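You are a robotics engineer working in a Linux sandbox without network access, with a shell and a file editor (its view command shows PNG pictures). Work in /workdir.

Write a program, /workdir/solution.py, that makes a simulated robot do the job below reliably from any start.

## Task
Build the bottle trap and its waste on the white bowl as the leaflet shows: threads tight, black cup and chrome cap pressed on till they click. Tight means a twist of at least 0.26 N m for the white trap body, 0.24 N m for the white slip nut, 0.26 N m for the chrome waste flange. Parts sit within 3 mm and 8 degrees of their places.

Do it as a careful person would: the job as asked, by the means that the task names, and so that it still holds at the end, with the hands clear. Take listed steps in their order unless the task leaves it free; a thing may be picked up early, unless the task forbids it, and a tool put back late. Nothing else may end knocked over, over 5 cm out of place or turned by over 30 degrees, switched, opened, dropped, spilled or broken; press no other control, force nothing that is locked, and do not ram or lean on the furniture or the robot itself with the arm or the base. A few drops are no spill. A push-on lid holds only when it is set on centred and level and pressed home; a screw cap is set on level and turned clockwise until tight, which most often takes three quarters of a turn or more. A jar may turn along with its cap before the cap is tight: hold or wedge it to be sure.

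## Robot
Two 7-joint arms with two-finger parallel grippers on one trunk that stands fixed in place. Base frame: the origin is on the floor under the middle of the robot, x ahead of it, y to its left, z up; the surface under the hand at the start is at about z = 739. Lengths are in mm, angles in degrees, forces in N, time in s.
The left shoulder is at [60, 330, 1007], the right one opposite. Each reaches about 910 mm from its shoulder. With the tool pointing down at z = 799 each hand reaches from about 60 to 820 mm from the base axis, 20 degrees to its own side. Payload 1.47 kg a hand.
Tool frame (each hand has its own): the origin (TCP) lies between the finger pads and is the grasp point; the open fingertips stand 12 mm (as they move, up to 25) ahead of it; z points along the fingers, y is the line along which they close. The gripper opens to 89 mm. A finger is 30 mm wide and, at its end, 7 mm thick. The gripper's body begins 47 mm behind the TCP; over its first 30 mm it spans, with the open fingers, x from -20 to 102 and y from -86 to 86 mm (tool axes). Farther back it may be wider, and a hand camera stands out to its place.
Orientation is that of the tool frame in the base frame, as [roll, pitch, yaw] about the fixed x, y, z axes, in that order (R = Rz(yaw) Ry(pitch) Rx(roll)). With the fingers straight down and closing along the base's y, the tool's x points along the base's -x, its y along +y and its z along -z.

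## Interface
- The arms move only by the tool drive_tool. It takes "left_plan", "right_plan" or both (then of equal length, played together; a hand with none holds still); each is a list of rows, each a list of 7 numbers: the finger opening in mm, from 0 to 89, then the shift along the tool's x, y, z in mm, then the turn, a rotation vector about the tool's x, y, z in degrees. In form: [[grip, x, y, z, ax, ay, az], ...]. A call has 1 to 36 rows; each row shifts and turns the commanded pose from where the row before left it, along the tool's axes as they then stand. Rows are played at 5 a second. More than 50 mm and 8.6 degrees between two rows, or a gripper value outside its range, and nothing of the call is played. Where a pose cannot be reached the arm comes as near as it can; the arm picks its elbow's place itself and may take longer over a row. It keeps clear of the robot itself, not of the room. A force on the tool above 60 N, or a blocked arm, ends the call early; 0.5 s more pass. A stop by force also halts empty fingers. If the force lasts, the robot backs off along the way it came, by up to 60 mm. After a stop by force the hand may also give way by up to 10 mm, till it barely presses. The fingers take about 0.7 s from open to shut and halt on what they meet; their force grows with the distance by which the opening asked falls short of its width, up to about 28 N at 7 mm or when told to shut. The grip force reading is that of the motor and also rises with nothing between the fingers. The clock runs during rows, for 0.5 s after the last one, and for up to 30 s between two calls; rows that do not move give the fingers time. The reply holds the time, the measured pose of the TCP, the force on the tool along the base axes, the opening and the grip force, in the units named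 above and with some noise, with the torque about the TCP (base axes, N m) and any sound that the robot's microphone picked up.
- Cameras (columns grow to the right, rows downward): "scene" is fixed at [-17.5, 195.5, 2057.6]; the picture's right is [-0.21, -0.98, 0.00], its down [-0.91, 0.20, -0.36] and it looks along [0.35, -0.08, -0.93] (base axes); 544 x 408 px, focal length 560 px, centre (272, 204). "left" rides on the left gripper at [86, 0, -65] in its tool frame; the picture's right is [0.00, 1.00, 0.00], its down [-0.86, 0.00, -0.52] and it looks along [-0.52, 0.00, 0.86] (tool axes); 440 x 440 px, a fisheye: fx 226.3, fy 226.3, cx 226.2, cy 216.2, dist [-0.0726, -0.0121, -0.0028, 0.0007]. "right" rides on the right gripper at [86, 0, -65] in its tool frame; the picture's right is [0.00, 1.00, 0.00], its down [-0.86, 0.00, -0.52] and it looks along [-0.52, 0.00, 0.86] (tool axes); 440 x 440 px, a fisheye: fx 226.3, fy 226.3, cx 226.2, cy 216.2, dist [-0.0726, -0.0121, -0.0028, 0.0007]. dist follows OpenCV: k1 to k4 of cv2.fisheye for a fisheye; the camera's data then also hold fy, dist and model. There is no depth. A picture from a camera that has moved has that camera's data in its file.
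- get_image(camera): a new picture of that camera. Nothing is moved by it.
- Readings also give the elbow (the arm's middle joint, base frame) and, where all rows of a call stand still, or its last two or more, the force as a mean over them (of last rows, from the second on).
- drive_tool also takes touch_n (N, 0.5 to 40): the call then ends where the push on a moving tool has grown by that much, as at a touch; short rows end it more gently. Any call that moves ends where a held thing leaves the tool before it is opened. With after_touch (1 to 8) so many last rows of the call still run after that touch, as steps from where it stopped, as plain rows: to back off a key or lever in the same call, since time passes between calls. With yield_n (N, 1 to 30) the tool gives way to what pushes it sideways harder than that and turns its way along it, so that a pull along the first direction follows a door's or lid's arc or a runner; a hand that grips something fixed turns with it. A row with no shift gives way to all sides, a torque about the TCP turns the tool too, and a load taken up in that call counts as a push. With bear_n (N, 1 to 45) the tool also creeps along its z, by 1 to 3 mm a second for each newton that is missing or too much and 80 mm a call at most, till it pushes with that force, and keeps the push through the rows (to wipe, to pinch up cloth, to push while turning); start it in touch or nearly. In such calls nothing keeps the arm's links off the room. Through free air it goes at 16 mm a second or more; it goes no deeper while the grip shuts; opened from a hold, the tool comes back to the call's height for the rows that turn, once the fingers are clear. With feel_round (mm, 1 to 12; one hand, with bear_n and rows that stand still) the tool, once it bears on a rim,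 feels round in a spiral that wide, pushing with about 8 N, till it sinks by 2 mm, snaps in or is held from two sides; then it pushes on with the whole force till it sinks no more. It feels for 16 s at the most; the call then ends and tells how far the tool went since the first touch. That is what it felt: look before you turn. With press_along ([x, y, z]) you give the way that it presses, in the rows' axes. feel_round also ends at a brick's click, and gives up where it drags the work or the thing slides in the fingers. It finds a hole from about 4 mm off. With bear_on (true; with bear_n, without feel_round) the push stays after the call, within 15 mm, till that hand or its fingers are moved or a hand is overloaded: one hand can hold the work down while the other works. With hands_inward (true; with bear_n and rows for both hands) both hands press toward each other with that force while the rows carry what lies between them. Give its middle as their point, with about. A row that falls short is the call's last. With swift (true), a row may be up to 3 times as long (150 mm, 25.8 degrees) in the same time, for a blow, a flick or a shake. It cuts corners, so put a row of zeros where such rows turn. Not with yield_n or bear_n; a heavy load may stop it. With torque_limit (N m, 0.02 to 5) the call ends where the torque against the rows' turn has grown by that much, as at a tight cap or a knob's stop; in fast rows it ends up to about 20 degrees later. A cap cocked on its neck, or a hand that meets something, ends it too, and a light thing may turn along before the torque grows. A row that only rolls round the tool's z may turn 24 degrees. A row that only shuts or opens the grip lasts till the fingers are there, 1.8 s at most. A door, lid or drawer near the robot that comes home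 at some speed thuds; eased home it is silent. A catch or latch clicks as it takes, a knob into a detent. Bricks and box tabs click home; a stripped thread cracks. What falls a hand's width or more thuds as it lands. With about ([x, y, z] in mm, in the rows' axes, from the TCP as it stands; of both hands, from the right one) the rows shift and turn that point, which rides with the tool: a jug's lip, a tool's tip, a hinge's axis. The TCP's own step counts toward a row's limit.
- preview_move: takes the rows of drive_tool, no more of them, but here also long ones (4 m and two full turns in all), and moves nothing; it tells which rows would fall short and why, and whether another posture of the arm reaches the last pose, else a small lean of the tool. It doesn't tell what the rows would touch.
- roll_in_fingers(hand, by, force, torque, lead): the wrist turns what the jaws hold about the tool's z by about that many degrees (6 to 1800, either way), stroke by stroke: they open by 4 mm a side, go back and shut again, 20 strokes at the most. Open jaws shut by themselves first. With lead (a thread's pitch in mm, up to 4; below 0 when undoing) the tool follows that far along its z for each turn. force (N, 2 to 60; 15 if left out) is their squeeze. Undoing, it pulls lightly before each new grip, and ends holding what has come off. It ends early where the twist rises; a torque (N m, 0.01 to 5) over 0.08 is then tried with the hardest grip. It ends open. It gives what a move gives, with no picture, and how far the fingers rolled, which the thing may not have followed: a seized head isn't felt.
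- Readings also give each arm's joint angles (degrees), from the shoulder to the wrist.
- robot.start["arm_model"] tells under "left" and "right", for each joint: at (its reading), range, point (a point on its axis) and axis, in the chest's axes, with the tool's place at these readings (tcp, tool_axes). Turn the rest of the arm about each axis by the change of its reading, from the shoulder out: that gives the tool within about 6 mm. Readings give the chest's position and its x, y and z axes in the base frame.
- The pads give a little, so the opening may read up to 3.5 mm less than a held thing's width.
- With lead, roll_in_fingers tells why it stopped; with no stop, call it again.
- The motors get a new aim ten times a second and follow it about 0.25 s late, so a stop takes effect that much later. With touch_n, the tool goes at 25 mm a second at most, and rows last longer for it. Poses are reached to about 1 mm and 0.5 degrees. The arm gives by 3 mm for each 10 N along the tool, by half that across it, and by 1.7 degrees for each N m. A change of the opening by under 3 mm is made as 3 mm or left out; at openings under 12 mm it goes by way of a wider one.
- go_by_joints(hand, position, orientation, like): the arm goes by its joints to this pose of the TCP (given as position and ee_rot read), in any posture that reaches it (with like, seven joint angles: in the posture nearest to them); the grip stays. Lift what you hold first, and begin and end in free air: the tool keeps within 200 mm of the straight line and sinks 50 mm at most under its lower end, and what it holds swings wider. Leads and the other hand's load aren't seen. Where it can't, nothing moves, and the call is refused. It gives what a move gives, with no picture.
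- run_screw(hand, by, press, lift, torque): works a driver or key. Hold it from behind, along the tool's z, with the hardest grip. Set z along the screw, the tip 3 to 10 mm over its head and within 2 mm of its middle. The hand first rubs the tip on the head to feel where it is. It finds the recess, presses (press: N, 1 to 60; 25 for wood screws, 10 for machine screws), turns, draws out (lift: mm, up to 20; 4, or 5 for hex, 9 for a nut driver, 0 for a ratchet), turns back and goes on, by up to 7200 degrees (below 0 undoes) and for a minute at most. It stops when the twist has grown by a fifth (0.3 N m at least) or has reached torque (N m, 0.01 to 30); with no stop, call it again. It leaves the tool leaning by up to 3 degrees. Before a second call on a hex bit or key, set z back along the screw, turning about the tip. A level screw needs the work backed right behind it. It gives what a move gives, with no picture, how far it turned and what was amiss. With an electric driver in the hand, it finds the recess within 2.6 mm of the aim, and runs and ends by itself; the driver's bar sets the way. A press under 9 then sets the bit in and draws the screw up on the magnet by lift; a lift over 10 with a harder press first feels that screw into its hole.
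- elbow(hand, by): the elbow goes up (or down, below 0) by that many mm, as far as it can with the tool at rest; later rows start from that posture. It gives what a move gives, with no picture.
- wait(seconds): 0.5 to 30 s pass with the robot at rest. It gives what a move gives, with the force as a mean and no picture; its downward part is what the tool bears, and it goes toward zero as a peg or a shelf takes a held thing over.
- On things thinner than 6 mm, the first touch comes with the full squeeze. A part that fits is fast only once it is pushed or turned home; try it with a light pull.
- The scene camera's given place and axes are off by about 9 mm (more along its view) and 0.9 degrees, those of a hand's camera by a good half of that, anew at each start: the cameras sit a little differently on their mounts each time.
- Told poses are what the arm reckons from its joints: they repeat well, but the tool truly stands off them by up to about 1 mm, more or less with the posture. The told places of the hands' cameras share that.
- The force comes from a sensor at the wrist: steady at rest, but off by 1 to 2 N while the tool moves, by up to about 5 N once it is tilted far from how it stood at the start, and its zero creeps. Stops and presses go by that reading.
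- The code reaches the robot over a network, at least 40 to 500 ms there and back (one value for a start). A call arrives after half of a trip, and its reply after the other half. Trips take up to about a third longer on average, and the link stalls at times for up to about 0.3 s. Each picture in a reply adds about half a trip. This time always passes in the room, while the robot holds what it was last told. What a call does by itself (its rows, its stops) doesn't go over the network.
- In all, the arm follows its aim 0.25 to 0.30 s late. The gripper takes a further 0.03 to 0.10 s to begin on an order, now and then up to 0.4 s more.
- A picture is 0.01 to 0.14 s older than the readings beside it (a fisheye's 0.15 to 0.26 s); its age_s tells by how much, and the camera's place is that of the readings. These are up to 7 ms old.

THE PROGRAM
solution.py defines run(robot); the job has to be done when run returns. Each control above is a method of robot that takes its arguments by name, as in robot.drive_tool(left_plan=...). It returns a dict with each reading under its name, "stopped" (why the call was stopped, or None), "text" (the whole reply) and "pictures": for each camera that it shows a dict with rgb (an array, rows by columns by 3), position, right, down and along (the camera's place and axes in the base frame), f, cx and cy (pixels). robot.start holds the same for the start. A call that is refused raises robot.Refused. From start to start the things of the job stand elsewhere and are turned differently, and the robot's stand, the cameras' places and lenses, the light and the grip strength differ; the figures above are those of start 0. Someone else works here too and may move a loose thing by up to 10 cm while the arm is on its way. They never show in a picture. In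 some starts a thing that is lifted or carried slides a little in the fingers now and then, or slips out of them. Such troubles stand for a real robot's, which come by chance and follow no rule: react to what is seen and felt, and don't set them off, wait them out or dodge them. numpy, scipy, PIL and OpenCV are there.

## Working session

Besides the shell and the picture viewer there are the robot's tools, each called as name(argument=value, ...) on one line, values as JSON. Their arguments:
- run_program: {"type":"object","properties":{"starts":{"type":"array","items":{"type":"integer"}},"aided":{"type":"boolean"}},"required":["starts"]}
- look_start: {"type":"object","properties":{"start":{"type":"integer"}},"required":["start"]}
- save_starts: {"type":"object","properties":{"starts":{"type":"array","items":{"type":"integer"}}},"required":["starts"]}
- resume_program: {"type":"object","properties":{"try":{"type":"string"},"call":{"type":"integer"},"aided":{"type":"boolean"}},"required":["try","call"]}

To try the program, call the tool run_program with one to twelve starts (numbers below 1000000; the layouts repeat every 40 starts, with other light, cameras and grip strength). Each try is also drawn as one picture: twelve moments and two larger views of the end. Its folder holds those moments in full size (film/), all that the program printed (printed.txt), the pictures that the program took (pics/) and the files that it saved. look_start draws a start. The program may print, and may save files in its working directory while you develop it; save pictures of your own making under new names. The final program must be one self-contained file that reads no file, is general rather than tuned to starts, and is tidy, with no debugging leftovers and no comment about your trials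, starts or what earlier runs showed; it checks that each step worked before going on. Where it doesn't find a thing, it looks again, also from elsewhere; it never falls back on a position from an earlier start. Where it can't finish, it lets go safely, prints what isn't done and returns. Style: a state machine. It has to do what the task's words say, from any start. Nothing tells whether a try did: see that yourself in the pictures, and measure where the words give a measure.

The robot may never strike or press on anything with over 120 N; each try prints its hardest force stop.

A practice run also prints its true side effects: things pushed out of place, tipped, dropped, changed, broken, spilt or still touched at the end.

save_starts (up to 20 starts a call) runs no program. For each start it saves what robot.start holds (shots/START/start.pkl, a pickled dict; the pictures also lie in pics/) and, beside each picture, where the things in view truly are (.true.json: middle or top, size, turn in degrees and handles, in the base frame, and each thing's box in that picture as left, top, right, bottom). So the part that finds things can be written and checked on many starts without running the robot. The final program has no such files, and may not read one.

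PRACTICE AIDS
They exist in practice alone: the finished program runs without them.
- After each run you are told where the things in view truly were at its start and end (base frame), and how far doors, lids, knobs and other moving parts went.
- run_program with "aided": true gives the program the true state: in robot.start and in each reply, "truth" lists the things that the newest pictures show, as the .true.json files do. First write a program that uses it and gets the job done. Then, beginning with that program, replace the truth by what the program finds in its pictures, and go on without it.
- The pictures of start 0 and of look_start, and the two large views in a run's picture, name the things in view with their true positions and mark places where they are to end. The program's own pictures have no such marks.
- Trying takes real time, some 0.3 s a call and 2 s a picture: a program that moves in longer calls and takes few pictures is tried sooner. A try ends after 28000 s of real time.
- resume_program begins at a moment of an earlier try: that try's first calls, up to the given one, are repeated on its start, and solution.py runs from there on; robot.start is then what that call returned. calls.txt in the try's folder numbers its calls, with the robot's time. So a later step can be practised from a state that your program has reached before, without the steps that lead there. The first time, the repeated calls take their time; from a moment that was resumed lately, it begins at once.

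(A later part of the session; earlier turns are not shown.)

```bash
cd /workdir && cat src/f_arm.py src/g_plan.py
```

```text
# -------------------------------------------------------------------- arms

PAD_GIVE = 0.025


class Setback(Exception):
    """A step didn't work out."""


class Refusal(Setback):
    """The robot has refused a call, and nothing has moved."""


class Link:
    """The robot's controls, with their latest readings and the number of clicks heard."""

    def __init__(self, robot):
        self.robot, self.readings, self.clicks = robot, robot.start, 0

    def call(self, control, **arguments):
        try:
            reply = getattr(self.robot, control)(**arguments)
        except self.robot.Refused as refusal:
            raise Refusal(f"{control} was refused: {refusal}") from refusal
        if "left_position" in reply:
            self.readings = reply
        self.clicks += any(line.startswith("heard") and ("snap" in line or "click" in line)
                           for line in reply["text"].splitlines())
        return reply


class Kinematics:
    """An arm's joints, for postures with the elbow up."""

    STIFFNESS = np.array([1.5, 1.5, 1.0, 1.0, 1.0, 0.8, 0.8]) * 1e6

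    def __init__(self, model, chest):
        self.rest = np.array(model["at"])
        self.low, self.high = np.array(model["range"]).T
        self.points = apply(chest, model["point"])
        self.axes = unit(model["axis"]) @ chest[:3, :3].T
        axes = Rotation.from_matrix(np.transpose(model["tool_axes"])).as_matrix()
        self.tool = chest @ pose(model["tcp"], axes)
        self.shoulder = self.points[0]

    def forward(self, joints):
        """The tool's pose, and each joint's place and axis."""
        rotation, shift, points, axes = np.eye(3), np.zeros(3), [], []
        for point, axis, angle in zip(self.points, self.axes, joints - self.rest):
            points.append(rotation @ point + shift)
            axes.append(rotation @ axis)
            rotation = rotation @ turn(axis * angle)
            shift = points[-1] - rotation @ point
        return pose(shift, rotation) @ self.tool, np.array(points), np.array(axes)

    def give(self, joints, force):
        """The shift and the turn by which the tool yields to a force."""
        tool, points, axes = self.forward(joints)
        levers, along = tool[:3, 3] - points, tool[:3, 2]
        bends = axes * (np.sum(np.cross(levers, force) * axes, axis=1) / self.STIFFNESS)[:, None]
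        shift = np.cross(bends, levers).sum(axis=0) + 0.15 * (force + along * (force @ along))
        return shift, np.degrees(bends.sum(axis=0))

    def strain(self, joints, margin=0):
        """How awkward a posture is; infinite near a joint's limit or the trunk, stretched out, or with a low wrist."""
        tool, points, _ = self.forward(joints)
        wrist, rise = points[5] - self.shoulder, points[5, 2] - tool[2, 3]
        spare = min(*joints - self.low, *self.high - joints, abs(joints[5]))
        if min(spare - 8, 642 - norm(wrist), norm(wrist[:2]) - 220, wrist[0] - 146, rise + 30) < margin:
            return np.inf
        excesses = [(norm(wrist) - 560) / 50, (300 - norm(wrist[:2])) / 50, (220 - wrist[0]) / 50,
                    (joints[0] - 45) / 25, abs(joints[4]) / 80, (30 - abs(joints[5])) / 15, 0.7 * (joints[5] < 0),
                    (joints[5] - 100) / 30, abs(joints[6]) / 140]
        return np.sum(np.maximum(excesses, 0) ** 2)

    def solve(self, target, seed=None):
        """Joint angles for a pose, near a seed if there is one; or None."""
        wrist, sense = apply(target, -247 * Z) - self.shoulder, np.sign(self.axes[0, 2])
        if norm(wrist) > 755:
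            return None
        roll = wrap(heading(swing(target[:3, 2], -Z) @ target[:3, 0]) - heading(wrist))
        joints = np.array([sense * heading(wrist), 20, 0, 90, 0, 70, -sense * roll] if seed is None else seed)
        free = [0, 1, 3, 4, 5, 6]
        for _ in range(25):
            tool, points, axes = self.forward(joints)
            error = np.r_[(target[:3, 3] - tool[:3, 3]) / 5, turn_vector(target @ inverse(tool))]
            if norm(error) < 0.05:
                if seed is None:
                    flipped = joints * [1, 1, 1, 1, 1, -1, 1] + [0, 0, 0, 0, 180, 0, 180]
                    seed = joints = min(wrap(joints), wrap(flipped), key=self.strain)
                return joints if self.strain(joints) < np.inf and np.abs(joints - seed).max() < 30 else None
            slopes = np.hstack([np.cross(axes, tool[:3, 3] - points) * np.radians(1) / 5, axes])[free]
            step = np.linalg.solve(slopes @ slopes.T + 1e-3 * np.eye(6), slopes @ error)
            joints[free] += step * min(1, 25 / np.abs(step).max())
            joints[3] = max(joints[3], 35)
        return None


class Arm:
    """One arm: its readings, the pose that it was last told, what it carries, and its camera."""

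    def __init__(self, link, name):
        self.link, self.name = link, name
        start = link.robot.start
        chest = pose(start["chest position"], np.transpose(start["chest axes"]))
        self.kinematics = Kinematics(start["arm_model"][name], chest)
        self.calibration = Calibration()
        self.side = np.sign(self.kinematics.shoulder[1])
        self.home = pose(self.kinematics.shoulder + [300, 110 * self.side, 80], turn(Z * (180 + 20 * self.side)) @ DOWN)
        self.aim, self.grip = self.tool, 89.0
        self.load, self.retreat = None, None

    def read(self, what):
        return np.array(self.link.readings[f"{self.name}_{what}"], float)

    @property
    def told_tool(self):
        return pose(self.read("position"), Rotation.from_euler("xyz", self.read("ee_rot"), degrees=True).as_matrix())

    @property
    def tool(self):
        return shifted(self.told_tool, self.calibration.offset)

    @property
    def joints(self):
        return self.read("joint angles")

    @property
    def gap(self):
        return float(self.read("finger_gap"))

    def has(self, hold):
        return abs(self.gap - hold.width) < 4

    def outward(self, point):
        return unit((point - self.kinematics.shoulder) * [1, 1, 0])

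    def _ending(self, reply):
        """How a move ended: "done", "felt" at the touch or twist asked for, or "lost" as a thing left the tool."""
        stopped = reply["stopped"] or ""
        short = apart(self.aim, self.tool)[0] if "out of reach" in reply["text"] else 0
        if stopped or short:
            self.aim = self.tool
        if "left the tool" in stopped:
            return "lost"
        if "asked" in stopped:
            return "felt"
        if stopped or short > 20:
            raise Setback(f"the {self.name} arm didn't get there: {stopped or 'out of reach'}")
        return "done"

    def play(self, poses, **guard):
        """Plays one row for each pose, and tells how that ended."""
        for start in range(0, len(poses), 36):
            rows = []
            for target in poses[start:start + 36]:
                step = inverse(self.aim) @ target
                shift, twist = step[:3, 3].round(1), turn_vector(step).round(1)
                rows.append([float(value) for value in (self.grip, *shift, *twist)])
                self.aim = self.aim @ pose(shift, turn(twist))
            ending = self._ending(self.link.call("drive_tool", **{f"{self.name}_plan": rows}, **guard))
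            if ending != "done":
                return ending
        return "done"

    def move(self, target, step=30.0, **guard):
        """Moves straight to a pose; tells if the guard ended the move."""
        for _ in range(3):
            distance, angle = apart(self.aim, target)
            count = int(max(distance / step, angle / 8.2)) + 1
            ending = self.play([between(self.aim, target, (row + 1) / count) for row in range(count)], **guard)
            if ending != "lost":
                return ending == "felt"
        raise Setback(f"the {self.name} arm is stopped again and again")

    def feel(self, target, step=3.0):
        """Moves slowly toward a pose; tells if it touched something on the way."""
        return self.move(target, step, touch_n=4)

    def reach_in(self, target):
        """Moves slowly to a pose at which the open fingers are round a part."""
        if self.feel(target, 5) and self.feel(target) and apart(self.tool, target)[0] > 3.5:
            raise Setback(f"the {self.name} hand has met something on its way")

    def roll(self, angle):
        count = int(abs(angle) / 23) + 1
        self.play([self.aim @ pose(rotation=turn(Z * angle * (row + 1) / count)) for row in range(count)])

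    def back_out(self):
        """Draws the arm back from its work, the way it came."""
        if self.retreat is not None:
            (place, direction), self.retreat = self.retreat, None
            distance = (place - self.aim[:3, 3]) @ direction
            if distance > 1:
                self.move(shifted(self.aim, distance * direction), 14)

    def swing_to(self, target, joints):
        """Goes to a pose and posture with all joints turning steadily; a wide arc is taken in halves."""
        postures = np.linspace(self.joints, joints, 9)
        poses = np.array([self.kinematics.forward(posture)[0] for posture in postures])
        way = poses[:, :3, 3]
        is_short = np.abs(joints - self.joints).max() < 20
        if norm(way - np.linspace(way[0], way[-1], 9)).max() < 140 and way[:, 2].min() > min(way[::8, 2]) - 35:
            try:
                return self._swing(target, joints)
            except Refusal:
                if is_short:
                    raise
        self.swing_to(poses[4], postures[4])
        return self.swing_to(target, joints)

    def _swing(self, target, joints):
        angles = Rotation.from_matrix(target[:3, :3]).as_euler("xyz", degrees=True)
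        for _ in range(3):
            reply = self.link.call("go_by_joints", hand=self.name, orientation=angles.tolist(), like=joints.tolist(),
                                   position=(target[:3, 3] - self.calibration.offset).tolist())
            self.aim = target
            if self._ending(reply) != "lost" and np.abs(joints - self.joints).max() < 30:
                return
        raise Setback(f"the {self.name} arm doesn't take the posture that it is told")

    def loaded(self, target, push):
        """The aim that keeps the tool at a pose while it pushes down."""
        shift, bend = self.kinematics.give(self.joints, Z * push)
        return pose(target[:3, 3] - shift, turn(-bend) @ target[:3, :3])

    def bear(self, push, tool):
        """Pushes down from where it is, keeping over a pose; returns the force that it meets."""
        self.move(self.loaded(pose([*tool[:2, 3], self.tool[2, 3]], tool[:3, :3]), push), 4)
        return self.read("contact_force")[2]

        if opening != self.grip:
            self.grip = opening
            self.move(self.aim)

    def settle(self):
        """Lets the unloaded arm come to rest; later moves are reckoned from where it then stands."""
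        self.link.call("wait", seconds=0.5)
        self.aim = self.tool

    def look(self):
        self.settle()
        picture = self.link.call("get_image", camera=self.name)["pictures"][self.name]
        return View(picture, self.told_tool, self.gap, self.calibration)


# ---------------------------------------------------------------- planning

TABLE = 739.0
FARTHEST = 680.0
STAND_OFF = 48.0
AZIMUTHS = range(0, 360, 15)


@dataclass
class Load:
    """A part in the fingers."""
    part: Part
    hold: Hold
    origin: np.ndarray   # the part's pose before it was taken
    grasp: np.ndarray    # the tool's pose on the part, as planned
    in_tool: np.ndarray  # the part's pose on the tool, as measured


class Bench:
    """What is known of the work place."""

    def __init__(self):
        self.kit = make_kit()
        self.stack = self.kit[:1]
        self.level = TABLE + BOARD_THICKNESS
        self.board, self.half_size = None, None
        self.leaflet = np.zeros((1, 3))

    @property
    def loose(self):
        return self.kit[len(self.stack):]

    @property
    def highest(self):
        return max(self.stack, key=lambda part: part.home + part.shape.height)

    def on_stack(self, height, yaw=0.0):
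        """The pose on the stack's axis at a height above the board."""
        return pose([*self.highest.pose[:2, 3], self.level + height], turn(Z * yaw))

    def way_over(self, part, hold):
        """The shift that takes the fingertips from a hold on a built-in part to above the stack."""
        top = max(part.rest + part.shape.height, self.highest.home + self.highest.shape.height)
        return Z * (top + 28 - part.home - hold.height)

    def floor(self, points):
        """The height of the board or the table under some points."""
        if self.board is None:
            return self.level
        on_board = np.all(np.abs(apply(inverse(self.board), points)[..., :2]) < self.half_size, axis=-1)
        return self.level - BOARD_THICKNESS * ~on_board

    def free_spots(self, part, near):
        """Places on the board with room for a part, the best first."""
        reach = self.half_size - 55
        spots = apply(self.board, np.mgrid[-reach[0]:reach[0]:15, -reach[1]:reach[1] - 30:15, 0:1].reshape(3, -1).T)
        others = [other for other in self.kit if other.pose is not None and other is not part]
        room = cKDTree(np.concatenate([other.skin[:, :2] for other in others])).query(spots[:, :2])[0]
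        bulky = [other.middle for other in others if other in self.stack or not other.shape.is_round]
        merit = (np.minimum(room, 80) + np.minimum(cKDTree(bulky).query(spots)[0], 180)
                 - 0.05 * norm(spots - near) - 0.1 * np.abs(spots[:, 0] - 480))
        chosen = []
        for spot in spots[np.argsort(-merit)]:
            if len(chosen) < 4 and all(norm(spot - other) > 50 for other in chosen):
                chosen.append(spot)
        return chosen


class Room:
    """The free space for one arm, with the fingers at some openings.

    The fingers and the load may touch the parts that are worked on.
    """

    def __init__(self, bench, arm, gaps, work=(), gone=(), other=None):
        self.bench, self.arm = bench, arm
        self.boxes = np.concatenate([hand_boxes(gap) for gap in gaps])
        self.is_finger = self.boxes[:, 1, 2] > 0
        self.corners = np.array([list(itertools.product(*box.T)) for box in self.boxes])
        self.load = apply(arm.load.in_tool, arm.load.part.shape.skin[::3]) if arm.load else np.empty((0, 3))
        placed = [part for part in bench.kit if part.pose is not None and part not in gone]
        self.work = np.concatenate([np.empty((0, 3))] + [part.skin for part in placed if part in work])
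        things = [bench.leaflet] + [part.skin for part in placed if part not in work]
        if other is not None:
            shares = np.mgrid[0:1:5j, 0:1:5j, 0:1:6j].reshape(3, -1).T
            things += [apply(other.tool, low + shares * (high - low)) for low, high in hand_boxes(other.gap)]
        self.things = cKDTree(np.concatenate(things))

    @staticmethod
    def _distance(boxes, points):
        points = points[np.all((points > boxes.min(axis=(0, 1)) - 30) & (points < boxes.max(axis=(0, 1)) + 30), axis=1)]
        outside = np.maximum(np.maximum(boxes[:, :1] - points, points - boxes[:, 1:]), 0)
        return np.sqrt(np.einsum("ijk,ijk->ij", outside, outside).min(initial=900))

    def clearance(self, tool, joints):
        """How far arm, hand and load keep from everything; no more than 30 mm is told."""
        places = self.arm.kinematics.forward(joints)[1]
        limbs = np.vstack([apply(tool, np.outer([-190, -220, -250], Z)), np.linspace(places[6], places[5], 4)[1:],
                           np.linspace(places[5], places[3], 9)[1:]])
        radii = np.where(np.arange(len(limbs)) < 3, 46, 62)
        corners, load = apply(tool, self.corners), apply(tool, self.load)
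        heights = (corners[..., 2] - self.bench.floor(corners)).min(axis=1)
        return min(self._distance(self.boxes, apply(inverse(tool), self.things.data)),
                   8 * self._distance(self.boxes[~self.is_finger], apply(inverse(tool), self.work)),
                   np.where(self.is_finger, 30 * (heights + 0.5), heights).min(),
                   np.min(np.minimum(self.things.query(limbs)[0], limbs[:, 2] - self.bench.level) - radii),
                   self.things.query(load, distance_upper_bound=30)[0].min(initial=30))

    def headroom(self, tool):
        """How far hand and load are above the tallest of the loose parts."""
        points = apply(tool, np.vstack([*self.corners, self.load]))
        return points[:, 2].min() - self.bench.level - TALLEST

    def cost(self, tool, way_out=np.zeros(3)):
        """How bad it is to work at a pose that is reached and left along a shift; infinite if it can't be done."""
        joints, strain, clearance = None, 0, np.inf
        for share in np.linspace(0, 1, int(norm(way_out) / 40 + 1.9)):
            there = shifted(tool, share * way_out)
            joints = self.arm.kinematics.solve(there, joints)
            if joints is None or (clearance := min(clearance, self.clearance(there, joints))) < 3:
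                return np.inf
            strain = max(strain, self.arm.kinematics.strain(joints, 4))
        travel, slant = np.abs(joints - self.arm.joints).max(), tool[2, 1]
        return strain + (max(0, 25 - clearance) / 10) ** 2 + (4 * slant) ** 2 + travel / 300

    def exits(self, tool, joints):
        """Places in free air that straight moves join to a pose: the distance, the pose and the joints of each."""
        least = min(self.clearance(tool, joints) - 2, 8)
        back = -self.arm.outward(tool[:3, 3])
        overhead = tool[:3, 3] + 80 * Z
        away = unit((overhead - self.things.data[self.things.query(overhead)[1]]) * [1, 1, 0])
        for detour, direction in enumerate(unit([Z, Z + back, Z + away, -tool[:3, 2], Z - back, back])):
            posture, wanted = joints, 20 * bool(detour)
            for distance in range(0, 321, 20):
                there = shifted(tool, distance * direction)
                posture = self.arm.kinematics.solve(there, posture) if distance else joints
                if posture is None or (clearance := self.clearance(there, posture)) < least:
                    break
                if distance >= wanted and clearance > 18 and self.headroom(there) > 10:
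                    yield distance + 15 * detour, there, posture
                    wanted = distance + 60

    def can_swing(self, start, end, margin, headroom):
        """If the way from one posture to another is clear, with all joints turning steadily."""
        forward = self.arm.kinematics.forward
        a, b = forward(start)[0][:3, 3], forward(end)[0][:3, 3]
        count = int(norm(a - b) / 20 + np.abs(end - start).max() / 7) + 2
        for share in sorted(np.linspace(0, 1, count + 1), key=lambda share: abs(share - 0.5)):
            joints = start + share * (end - start)
            tool = forward(joints)[0]
            if (tool[0, 3] > max(a[0] + 40, b[0] + 40, FARTHEST) or self.headroom(tool) < headroom
                    or self.clearance(tool, joints) < margin):
                return False
        return True


class Pilot:
    """Takes the arms to their places and to viewpoints, round everything that is known."""

    def __init__(self, link, bench):
        self.bench = bench
        self.arms = [Arm(link, name) for name in HANDS]
        self.random, self.variety = np.random.default_rng(0), 0.0

    def other(self, arm):
        return self.arms[arm is self.arms[0]]

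    def nearer(self, point):
        return min(self.arms, key=lambda arm: norm(point - arm.kinematics.shoulder))

    def best(self, room, poses, way_out=np.zeros(3), back=0):
        """The least cost among poses that are left by a shift or backward, and that pose.

        After a setback, chance has a say.
        """
        options = [(room.cost(tool, way_out - back * tool[:3, 2]) + self.variety * self.random.random(), tool)
                   for tool in poses]
        for cost, tool in sorted(options, key=first):
            stand_off = shifted(tool, way_out - back * tool[:3, 2])
            joints = room.arm.kinematics.solve(stand_off) if cost < np.inf else None
            if joints is not None and any(room.exits(stand_off, joints)):
                return cost, tool
        return np.inf, None

    def choose(self, purpose, *arguments, **options):
        cost, tool = self.best(*arguments, **options)
        if cost == np.inf:
            raise Setback(f"there is no way to {purpose}")
        return tool

    def go(self, arm, target, opening=None, alone=True):
        """Takes an arm to a pose in free air, where it arrives with some opening."""
        if alone:
            self.park(self.other(arm))
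        arm.back_out()
        gaps = arm.gap, arm.gap if opening is None else opening
        leaving, both, arriving = (Room(self.bench, arm, some, other=self.other(arm))
                                   for some in (gaps[:1], gaps, gaps[1:]))
        goal = arm.kinematics.solve(target)
        if goal is None:
            raise Setback(f"the {arm.name} arm doesn't reach there")
        if apart(arm.tool, target)[0] < 160 and both.can_swing(arm.joints, goal, 12, -TALLEST):
            stops = [(target, goal)]
        else:
            (way_up, _), *stops = self._route(both, leaving.exits(arm.aim, arm.joints), arriving.exits(target, goal))
            if apart(arm.aim, way_up)[0] > 1:
                arm.move(way_up)
        arm.set_grip(arm.grip if opening is None else opening)
        for there, joints in stops:
            if np.abs(joints - arm.joints).max() > 3:
                arm.swing_to(there, joints)
        if max(apart(arm.aim, target)) > 0.3:
            arm.move(target, 16)

    @staticmethod
    def _route(room, starts, ends):
        """Poses and postures from one of some places to one of others, by way of the arm's home if need be."""
        home = 0, room.arm.home, room.arm.kinematics.solve(room.arm.home)
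        clear = {}

        def is_clear(a, b):
            if (id(a), id(b)) not in clear:
                clear[id(a), id(b)] = room.can_swing(a[2], b[2], 15, 0)
            return clear[id(a), id(b)]

        pairs = sorted(itertools.product(starts, ends), key=lambda pair: pair[0][0] + pair[1][0])
        for route in pairs + [(start, home, end) for start, end in pairs]:
            if all(map(is_clear, route, route[1:])):
                return [stop[1:] for stop in route]
        raise Setback(f"there is no clear way for the {room.arm.name} arm")

    def approach(self, arm, tool, way_out, opening=None, alone=True):
        """Takes an arm to a stand-off from its work, to which it will also draw back."""
        self.go(arm, shifted(tool, way_out), opening, alone)
        arm.retreat = tool[:3, 3] + way_out, unit(way_out)

    def park(self, arm):
        if apart(arm.tool, arm.home)[0] > 20:
            self.go(arm, arm.home, alone=False)

    def look_at(self, arm, point, distance, views=()):
        """A view of a point from about some distance before the TCP, from another side than the views so far."""
        outward = arm.outward(point)
        room, options = Room(self.bench, arm, [arm.gap]), []
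        for further, lean in itertools.product((0, 50, 110, 180), (0, 15, -15, 30, 45, 60)):
            penalty = further / 50 + abs(lean) / 25
            if penalty < min(options, key=first, default=[np.inf])[0]:
                rotations = [turn(np.cross(outward, Z) * lean) @ turn(Z * yaw) @ DOWN for yaw in AZIMUTHS[::2]]
                poses = [pose(point - rotation[:, 2] * (distance + further), rotation) for rotation in rotations]
                wanted = 75 * np.arctan2(CAMERA[0], distance + further - CAMERA[2])
                cost, tool = self.best(room, [tool for tool in poses if all(
                    angle_between(apply(tool, CAMERA) - point, view.eye - point) > wanted for view in views)])
                options.append((cost + penalty, tool))
        cost, tool = min(options, key=first)
        if cost == np.inf:
            raise Setback("there is no viewpoint within reach")
        self.go(arm, tool)
        return arm.look()

    def look_down(self, arm, eyes):
        """Views straight down, from as near to each of some places as the camera gets."""
        views = []
        for eye in eyes:
            room, outward = Room(self.bench, arm, [0]), arm.outward(eye)
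            rotations = [turn(Z * (heading(outward) + 180 + yaw)) @ DOWN @ turn(Y * lean)
                         for yaw, lean in ((0, 31), (0, 15), (50, 20), (-50, 20), (140, 15), (-140, 15))]
            for shift in (0, 60 * outward, -60 * outward, 80 * Z, -130 * outward, 130 * outward):
                cost, tool = self.best(room, [pose(eye + shift - rotation @ CAMERA, rotation) for rotation in rotations])
                if cost < 4:
                    self.go(arm, tool, 0)
                    views.append(arm.look())
                    break
        return views
```

```bash
cd /workdir && cat src/h_wrench.py && sed -n 1,290p src/i_build.py
```

```text
# ---------------------------------------------------------------- screwing

class Wrench:
    """An arm that turns a part about the stack's axis, stroke by stroke. Angles count clockwise."""

    def __init__(self, pilot, part):
        self.part, self.hold, self.seat = part, part.twist, pilot.bench.on_stack(part.home)
        self.arm = pilot.nearer(self.seat[:3, 3])
        self.room = Room(pilot.bench, self.arm, [self.hold.clear], [part, *pilot.bench.stack])
        self.way_out = pilot.bench.way_over(part, self.hold)
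        self.lean, self.low, self.high = max(map(self._span, self.hold.leans), key=lambda span: span[2] - span[1])
        if self.high - self.low < 35:
            raise Setback(f"there is no room to turn the {part.name}")
        self.azimuth, self.push, self.zero = self.high, None, 0.0
        pilot.approach(self.arm, self.seat @ self.hold.tool(self.azimuth, self.lean), self.way_out, self.hold.clear)

    def _span(self, lean):
        """A lean, with the lowest and the highest azimuth between which the hand can turn at it."""
        middle = heading(-self.arm.outward(self.seat[:3, 3]))

        def possible(azimuth):
            return self.room.cost(self.seat @ self.hold.tool(azimuth, lean), self.way_out) < 12

        ends = [[middle, *itertools.takewhile(possible, middle + sense * np.arange(0, 80 if lean else 145, 8))][-1]
                for sense in (-1, 1)]
        return lean, *ends

    def place(self, ahead=0.0):
        """The tool's pose now, or some degrees further on."""
        height = np.interp(self.part.turned + ahead, [0, THREAD_TURN], [self.part.rest - self.part.home, 0])
        return shifted(self.seat, Z * height) @ self.hold.tool(self.azimuth - ahead, self.lean)

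    def twist(self):
        """The torque about the axis, in N m."""
        lever = (self.arm.tool[:3, 3] - self.seat[:3, 3]) / 1000
        return (self.arm.read("wrist_torque") + np.cross(lever, self.arm.read("contact_force")))[2] - self.zero

    def descend(self):
        self.arm.reach_in(self.place())

    def change_hold(self, hold):
        self.release()
        self.hold = hold
        self.arm.set_grip(hold.clear)
        self.descend()

    def release(self):
        if self.push is not None:
            self._bear(0)
            self.arm.set_grip(self.hold.clear)
            self.push = None

    def go_round(self, azimuth):
        """Takes the open hand round the part to an azimuth."""
        self.release()
        angle = self.azimuth - azimuth
        if abs(angle) > 0.5 and self.lean:
            self.arm.play([self.place(step) for step in self._steps(angle, 8)])
        elif abs(angle) > 0.5:
            self.arm.roll(angle)
        self.azimuth = azimuth

    @staticmethod
    def _steps(angle, rate):
        return np.linspace(0, angle, int(abs(angle) / rate + 1.999))[1:]

    def _bear(self, push):
        """Grips the part and bears down on it with some force."""
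        if self.push is None:
            self.zero += self.twist()
            self.arm.set_grip(0)
            self.push = 0
            if not self.arm.has(self.hold):
                raise Setback(f"the fingers have missed the {self.part.name}")
        if push != self.push:
            self.arm.move(self.arm.loaded(self.place(), push), 4)
            self.push = push

    def turn(self, angle, push=0, rate=8.0, **guard):
        """Turns the part while bearing down on it; tells if the guard ended that."""
        while abs(angle) > 1:
            start, end = (self.high, self.low)[::int(np.sign(angle))]
            if (self.azimuth - end) * np.sign(angle) < min(abs(angle), 30):
                self.go_round(start)
            self._bear(push)
            stroke = min(angle, self.azimuth - end, key=abs)
            ending = self.arm.play([self.arm.loaded(self.place(step), push) for step in self._steps(stroke, rate)],
                                   **guard)
            if ending != "done":
                stroke = stroke / 2 + wrap(self.azimuth - heading(self.arm.tool[:3, 1]) + 90 - stroke / 2)
                self.push = 0
            angle, self.azimuth = angle - stroke, self.azimuth - stroke
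            self.part.turned = max(self.part.turned + stroke, 0)
            self.part.pose = turned(self.part.pose, turn(-Z * stroke), self.seat[:3, 3])
            if ending == "felt":
                return True
        return False

    def run_on(self, push, beyond):
        """Screws the part on, slowly near the thread's end, till the twist rises or some way beyond that end."""
        if not self.turn(max(THREAD_TURN - 60 - self.part.turned, 0), push, torque_limit=0.13):
            self.turn(max(THREAD_TURN - self.part.turned, 0) + beyond, push, 2.5, torque_limit=0.1)
        elif self.part.turned < THREAD_TURN / 2:
            self.turn(-self.part.turned - 45, push)
            raise Setback(f"the thread of the {self.part.name} has jammed")

    def nip(self, push, most):
        """Tightens in small steps till the twist is ample or the fingers slip; tells if the part is tight."""
        twists = [0]
        for _ in range(int(most / 4)):
            self.turn(2.0 if twists[-1] > 0.12 else 4.0, push)
            twists.append(self.twist())
            if twists[-1] > self.part.torque + 0.15 or max(twists[:-8], default=0) > self.part.torque + 0.04:
                break
        return max(twists) > self.part.torque + 0.03


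# ------------------------------------------------------- the state machine

HOVER = 16.0
MOST_SETBACKS = 8
MOST_ATTEMPTS = 14
PECKS = [radius * turn(Z * 360 * number / count)[:, 0]
         for radius, count in ((0, 2), (0.9, 5), (1.8, 9), (2.8, 12)) for number in range(count)]


class State(Enum):
    CALIBRATE = auto()
    SURVEY = auto()
    CHOOSE = auto()
    LOCATE = auto()
    GRASP = auto()
    SET_DOWN = auto()
    SET_ON = auto()
    PRESS = auto()
    SCREW = auto()
    AIM_OUTLET = auto()
    CHECK = auto()
    INSPECT = auto()
    RECOVER = auto()
    FINISH = auto()


class Destination(NamedTuple):
    state: State         # that takes a part there
    places: list         # the part's poses to choose from
    way_out: np.ndarray  # the shift by which the hand leaves


class Builder:
    """Each state has a method of its name, which returns the next state or raises a Setback."""

    def __init__(self, robot):
        self.link, self.bench = Link(robot), Bench()
        self.pilot = Pilot(self.link, self.bench)
        self.bowl, _, self.body, _, _, self.nut, self.cup, *_ = self.bench.kit
        self.arm, self.part, self.views, self.destination = self.pilot.arms[0], None, [], []
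        self.setbacks, self.attempts, self.surveys, self.is_on_stack = 0, 0, 0, False

    def run(self):
        state = State.CALIBRATE
        while state is not None:
            try:
                state = getattr(self, state.name.lower())()
            except Setback as setback:
                print(f"{state.name}: {setback}")
                self.setbacks += 1
                self.pilot.variety = 0.5 * self.setbacks
                state = State.RECOVER if self.setbacks < MOST_SETBACKS else State.FINISH

    # Getting to know the work place

    def calibrate(self):
        """Finds the bowl, calibrates both arms on it, then finds the board and the leaflet."""
        self.bowl.pose, self.bench.level = None, TABLE + BOARD_THICKNESS
        for arm in self.pilot.arms:
            arm.calibration = Calibration()
            arm.swing_to(arm.home, arm.kinematics.solve(arm.home))
        views = [view for arm in self.pilot.arms for view in self.calibrate_arm(arm)]
        self.bench.board, self.bench.half_size = find_board(views, self.bowl.pose[:3, 3])
        self.bench.leaflet = find_leaflet(views, self.bench.board, self.bench.half_size)
        return State.SURVEY

    def calibrate_arm(self, arm):
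        """Looks at the bowl from all sides and touches its rim; returns two views of the whole table."""
        known, overviews, views, feet = self.bowl.pose, [], [], []
        for sideways in (300, 100, -100):
            place = [510 + 25 * (self.setbacks % 3), (sideways - 50 * (self.setbacks % 2)) * arm.side, TABLE + 310]
            tool = pose(place, turn(Z * 180) @ DOWN @ turn(Y * 31))
            arm.swing_to(tool, arm.kinematics.solve(tool))
            arm.set_grip(0)
            overviews.append(arm.look())
        arm.calibration.white = np.percentile(overviews[-1].rgb, 85, axis=(0, 1))
        area = (np.array([550, 0, self.bench.level]), (230, 230)) if known is None else (known[:3, 3], (25, 25))
        foot = self.spot_bowl(overviews[1:], *area)
        for distance in (130, 80, 80, 80):
            self.bowl.pose, self.bench.level = pose(foot), foot[2]
            views.append(self.pilot.look_at(arm, foot + Z * self.bowl.shape.height, distance, views[-2:]))
            arm.calibration.mount = np.eye(4)
            feet.append(self.spot_bowl(views[-1:], foot, (35, 35)))
            foot = guess_mount(views, feet)
        _, foot = fit_mount(self.bowl, views + overviews, foot, 9)
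        self.bowl.pose, self.bench.level = pose(foot), foot[2]
        error = Z * self.press_home(self.bowl, [arm], 22)
        arm.calibration.mount = shifted(arm.calibration.mount, error @ views[0].told[:3, :3])
        score, foot = fit_mount(self.bowl, views + overviews, foot + error, 0)
        if score < 0.5 or (known is not None and norm(foot - known[:3, 3]) > 8):
            raise Setback(f"the {arm.name} camera's views of the bowl don't agree")
        self.bowl.pose = pose(foot) if known is None else known
        self.bench.level = self.bowl.pose[2, 3]
        arm.calibration.offset = self.bowl.pose[:3, 3] - foot
        arm.settle()
        self.pilot.park(arm)
        return overviews[:2]

    def spot_bowl(self, views, centre, reach):
        foot = find_bowl(self.bowl, views, centre, reach)
        if foot is None:
            raise Setback("the bowl isn't to be seen")
        return foot

    def survey(self):
        """Looks over the board for all loose parts; when that is repeated, also farther round it."""
        length, width = self.bench.half_size
        places = [(0.2, -0.5), (0.2, 0.5), (0.62, 0.5), (0.62, -0.5), (1.05, -0.5), (1.05, 0.5)]
        if self.surveys:
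            places += [(1.5, 0.7), (1.5, -0.7), (0.9, -1.2), (0.3, -1.2), (0.9, 1.3), (1.4, 1.6), (1.9, 0)]
        views = []
        for arm in (self.arm, self.pilot.other(self.arm)):
            eyes = [(-arm.side * x * length, y * width, 240 + 20 * (self.surveys % 3)) for x, y in places]
            views += self.pilot.look_down(arm, apply(self.bench.board, eyes))
        reach = np.array([width + 110, length + 150]) + 250 * bool(self.surveys)
        found = find_parts(self.bench.loose, views, self.bench.board[:3, 3], reach, [self.bowl.middle])
        for part, where in found.items():
            part.pose = where
        self.surveys += 1
        missing = [part for part in self.bench.loose if part.pose is None]
        if missing and (self.surveys == 1 or missing[0] is self.bench.loose[0]):
            raise Setback(f"the {missing[0].name} isn't to be seen")
        return State.CHOOSE

    def choose(self):
        """Takes the leaflet's next part, or first one that stands where the body's outlet will sweep."""
        if not self.bench.loose:
            return State.FINISH
        self.part, self.is_on_stack = self.bench.loose[0], False
        if self.part.pose is None:
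            return State.SURVEY
        if self.part is self.body:
            self.part = next(filter(self.is_in_the_way, self.bench.loose[1:]), self.body)
        return State.LOCATE

    def is_in_the_way(self, part):
        if part.pose is None:
            return False
        skin = part.skin - self.bowl.pose[:3, 3]
        return np.any((skin[:, 2] > 52) & (norm(skin[:, :2]) < 68))

    # Fetching a part

    def look_round(self, point, distance):
        views = [self.pilot.look_at(self.arm, point, distance)]
        return views + [self.pilot.look_at(self.arm, point, distance, views)]

    def locate(self):
        """Looks at the part from close by; if it has gone, searches round there."""
        part, level = self.part, self.bench.level
        self.arm = self.plan_grasp()[1]
        self.views = self.look_round(part.middle, 65 + part.shape.extent)
        score, where = refine(part, self.views, part.pose, level)
        if score > 0.6 and self.is_at(part, where, self.views[-1]):
            part.pose = where
            return State.GRASP
        taken = [other.middle for other in self.bench.kit if other is not part and other.pose is not None]
        for views in (self.views, self.views[-1:]):
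            found = find_parts([part], views, np.array([*part.middle[:2], level]), (130, 130), taken)
            if found and self.is_at(part, found[part], self.views[-1]):
                moved = apart(found[part], part.pose)[0] > 25 or len(views) == 1
                part.pose = found[part]
                if moved:
                    raise Setback(f"the {part.name} has moved")
                return State.GRASP
        part.pose = None
        raise Setback(f"the {part.name} has gone")

    @staticmethod
    def is_at(part, where, view):
        score, seen = rated_fit(part, [view], where, (1.5, 1.5, 0, 0, 0, 0), 3)
        return score > SURE and apart(seen, where)[0] < 3

    def destinations(self):
        """Where the part may go next, the best first."""
        part = self.part
        if part is self.bench.loose[0]:
            yield Destination(State.SET_ON, [self.bench.on_stack(part.rest, yaw) for yaw in AZIMUTHS],
                              Z * max(part.entry + HOVER - part.rest, 35))
        yield from self.resting_places(part.pose)

    def resting_places(self, origin):
        """Free places on the board for the part to stand at and, if it is lying, to lie at."""
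        part = self.part
        spots = self.bench.free_spots(part, origin[:3, 3])
        lying = next(tilt for tilt in (*part.tilts, 90) if tilt > 40)
        for tilts in [[0], [lying, -lying]][:1 + (tilt_of(origin) > 40)]:
            attitudes = [part.shape.resting(tilt) for tilt in tilts]
            yield Destination(State.SET_DOWN, [pose(spot, turn(Z * yaw)) @ attitude for spot in spots
                                               for yaw in AZIMUTHS[::2] for attitude in attitudes], Z * STAND_OFF)

    def way_up(self):
        if self.is_on_stack:
            return Z * max(STAND_OFF, self.bench.level + self.part.entry + HOVER - self.part.pose[2, 3])
        return STAND_OFF * (self.part.pose[:3, 2] if tilt_of(self.part.pose) < 30 else Z)

    def plan_grasp(self):
        """A grasp that suits both where the part lies and where it goes: that destination, the arm and its load."""
        part, work = self.part, [self.part, *self.bench.stack]
        for destination in self.destinations():
            state, places, way_out = destination
            least, plan = np.inf, None
            ways = [(hold, lean) for hold in part.holds for lean in hold.leans]
            for (rank, (hold, lean)), arm in itertools.product(enumerate(ways), self.pilot.arms):
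                penalty = 0.3 * rank * part.pose[2, 2] ** 2 + 0.4 * (arm is not self.arm)
                tools = [tool for tool in (part.pose @ hold.tool(azimuth, lean) for azimuth in AZIMUTHS)
                         if penalty < least and tool[2, 2] < -0.3 and abs(tool[2, 1]) < 0.45]
                gaps = hold.clear, hold.width
                cost, tool = self.pilot.best(Room(self.bench, arm, gaps, work if self.is_on_stack else [part]),
                                             tools, self.way_up())
                if penalty + cost < least:
                    room = Room(self.bench, arm, gaps, work if state is State.SET_ON else (), [part])
                    in_tool = inverse(tool) @ part.pose
                    grasp = hold.tool(90, lean) if part.shape.is_round else inverse(in_tool)
                    cost += penalty + self.pilot.best(room, places @ grasp, way_out)[0]
                    if cost < least:
                        least, plan = cost, (destination, arm, Load(part, hold, part.pose, grasp, in_tool))
            if plan:
                return plan
        raise Setback(f"there is no way to take the {part.name}")

    def grasp(self):
        """Makes sure that the part is still there, takes it and lifts it."""
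        self.count_attempt()
        self.destination, arm, load = self.plan_grasp()
        self.arm, part, hold, way_up = arm, self.part, load.hold, self.way_up()
        self.pilot.approach(arm, part.pose @ inverse(load.in_tool), way_up, hold.clear)
        view = arm.look()
        if not self.is_on_stack:
            if not self.is_at(part, part.pose, view):
                raise Setback(f"the {part.name} has moved")
            where = refine(part, [*self.views, view], part.pose, self.bench.level)[1]
            part.pose = pose(where[:3, 3], swing(part.pose[:3, 2], where[:3, 2]) @ part.pose[:3, :3])
        arm.reach_in(part.pose @ inverse(load.in_tool))
        arm.set_grip(hold.grip)
        load.in_tool = inverse(arm.tool) @ part.pose
        load.in_tool[1, 3] -= apply(load.in_tool, Z * hold.height)[1]
        if not arm.has(hold):
            arm.set_grip(hold.clear)
            raise Setback(f"the fingers have missed the {part.name}")
        arm.load, part.pose, self.is_on_stack, self.link.clicks = load, None, False, 0
        arm.back_out()
        self.see_load(arm.look())
        return self.destination.state

    def see_load(self, view):
        """Measures how the part sits in the fingers."""
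        arm, part, load = self.arm, self.part, self.arm.load
        if not arm.has(load.hold):
            arm.load = None
            raise Setback(f"the {part.name} has slipped out")
        guess, closing = arm.tool @ load.in_tool, arm.tool[:3, 1]
        across = unit(np.cross(closing, Z))
        axes = np.column_stack([across, closing, np.cross(across, closing)])
        score, where = rated_fit(part, [view], guess, (1, 0.3, 0.4, 0.3, 1.5, 0.3), 4, axes=axes)
        for reach in (7, 14):
            slid_score, slid = rated_fit(part, [view], guess, (6, 0.5, 6, 1, 10, 1), reach, axes=axes)
            if slid_score > score + 0.08:
                score, where = slid_score, slid
        if score < 0.8 * SURE:
            raise Setback(f"the {part.name} isn't seen in the fingers")
        load.in_tool = inverse(arm.tool) @ where

    def carry(self, destinations, lift):
        """Takes the load to above the first destination that it can reach; returns the tool's pose down there."""
        arm, load = self.arm, self.arm.load
        for state, places, way_out in destinations:
            room = Room(self.bench, arm, (load.hold.clear, load.hold.width), self.bench.stack * (state is State.SET_ON))
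            cost, tool = self.pilot.best(room, places @ load.grasp, way_out)
            if cost < np.inf:
                self.pilot.approach(arm, tool, Z * lift)
                arm.retreat = tool[:3, 3] + way_out, Z
                return tool
        raise Setback(f"there is no way to put down the {self.part.name}")

    def let_go(self):
        arm, load = self.arm, self.arm.load
        self.part.pose, arm.load = arm.tool @ load.in_tool, None
        arm.set_grip(load.hold.clear)
        arm.back_out()

    def set_down(self):
        """Puts the part on a free spot of the board, or else back, to take it anew from there."""
        arm, load = self.arm, self.arm.load
        back = Destination(State.SET_DOWN, [load.origin], Z * STAND_OFF)
        place = self.carry([*self.resting_places(load.origin), back], STAND_OFF) @ inverse(load.grasp)
        held = arm.aim @ load.in_tool
        tool = pose(place[:3, 3], swing(held[:3, 2], place[:3, 2]) @ held[:3, :3]) @ inverse(load.in_tool)
        arm.move(shifted(tool, Z * 22), 14)
        for _ in range(2):
```

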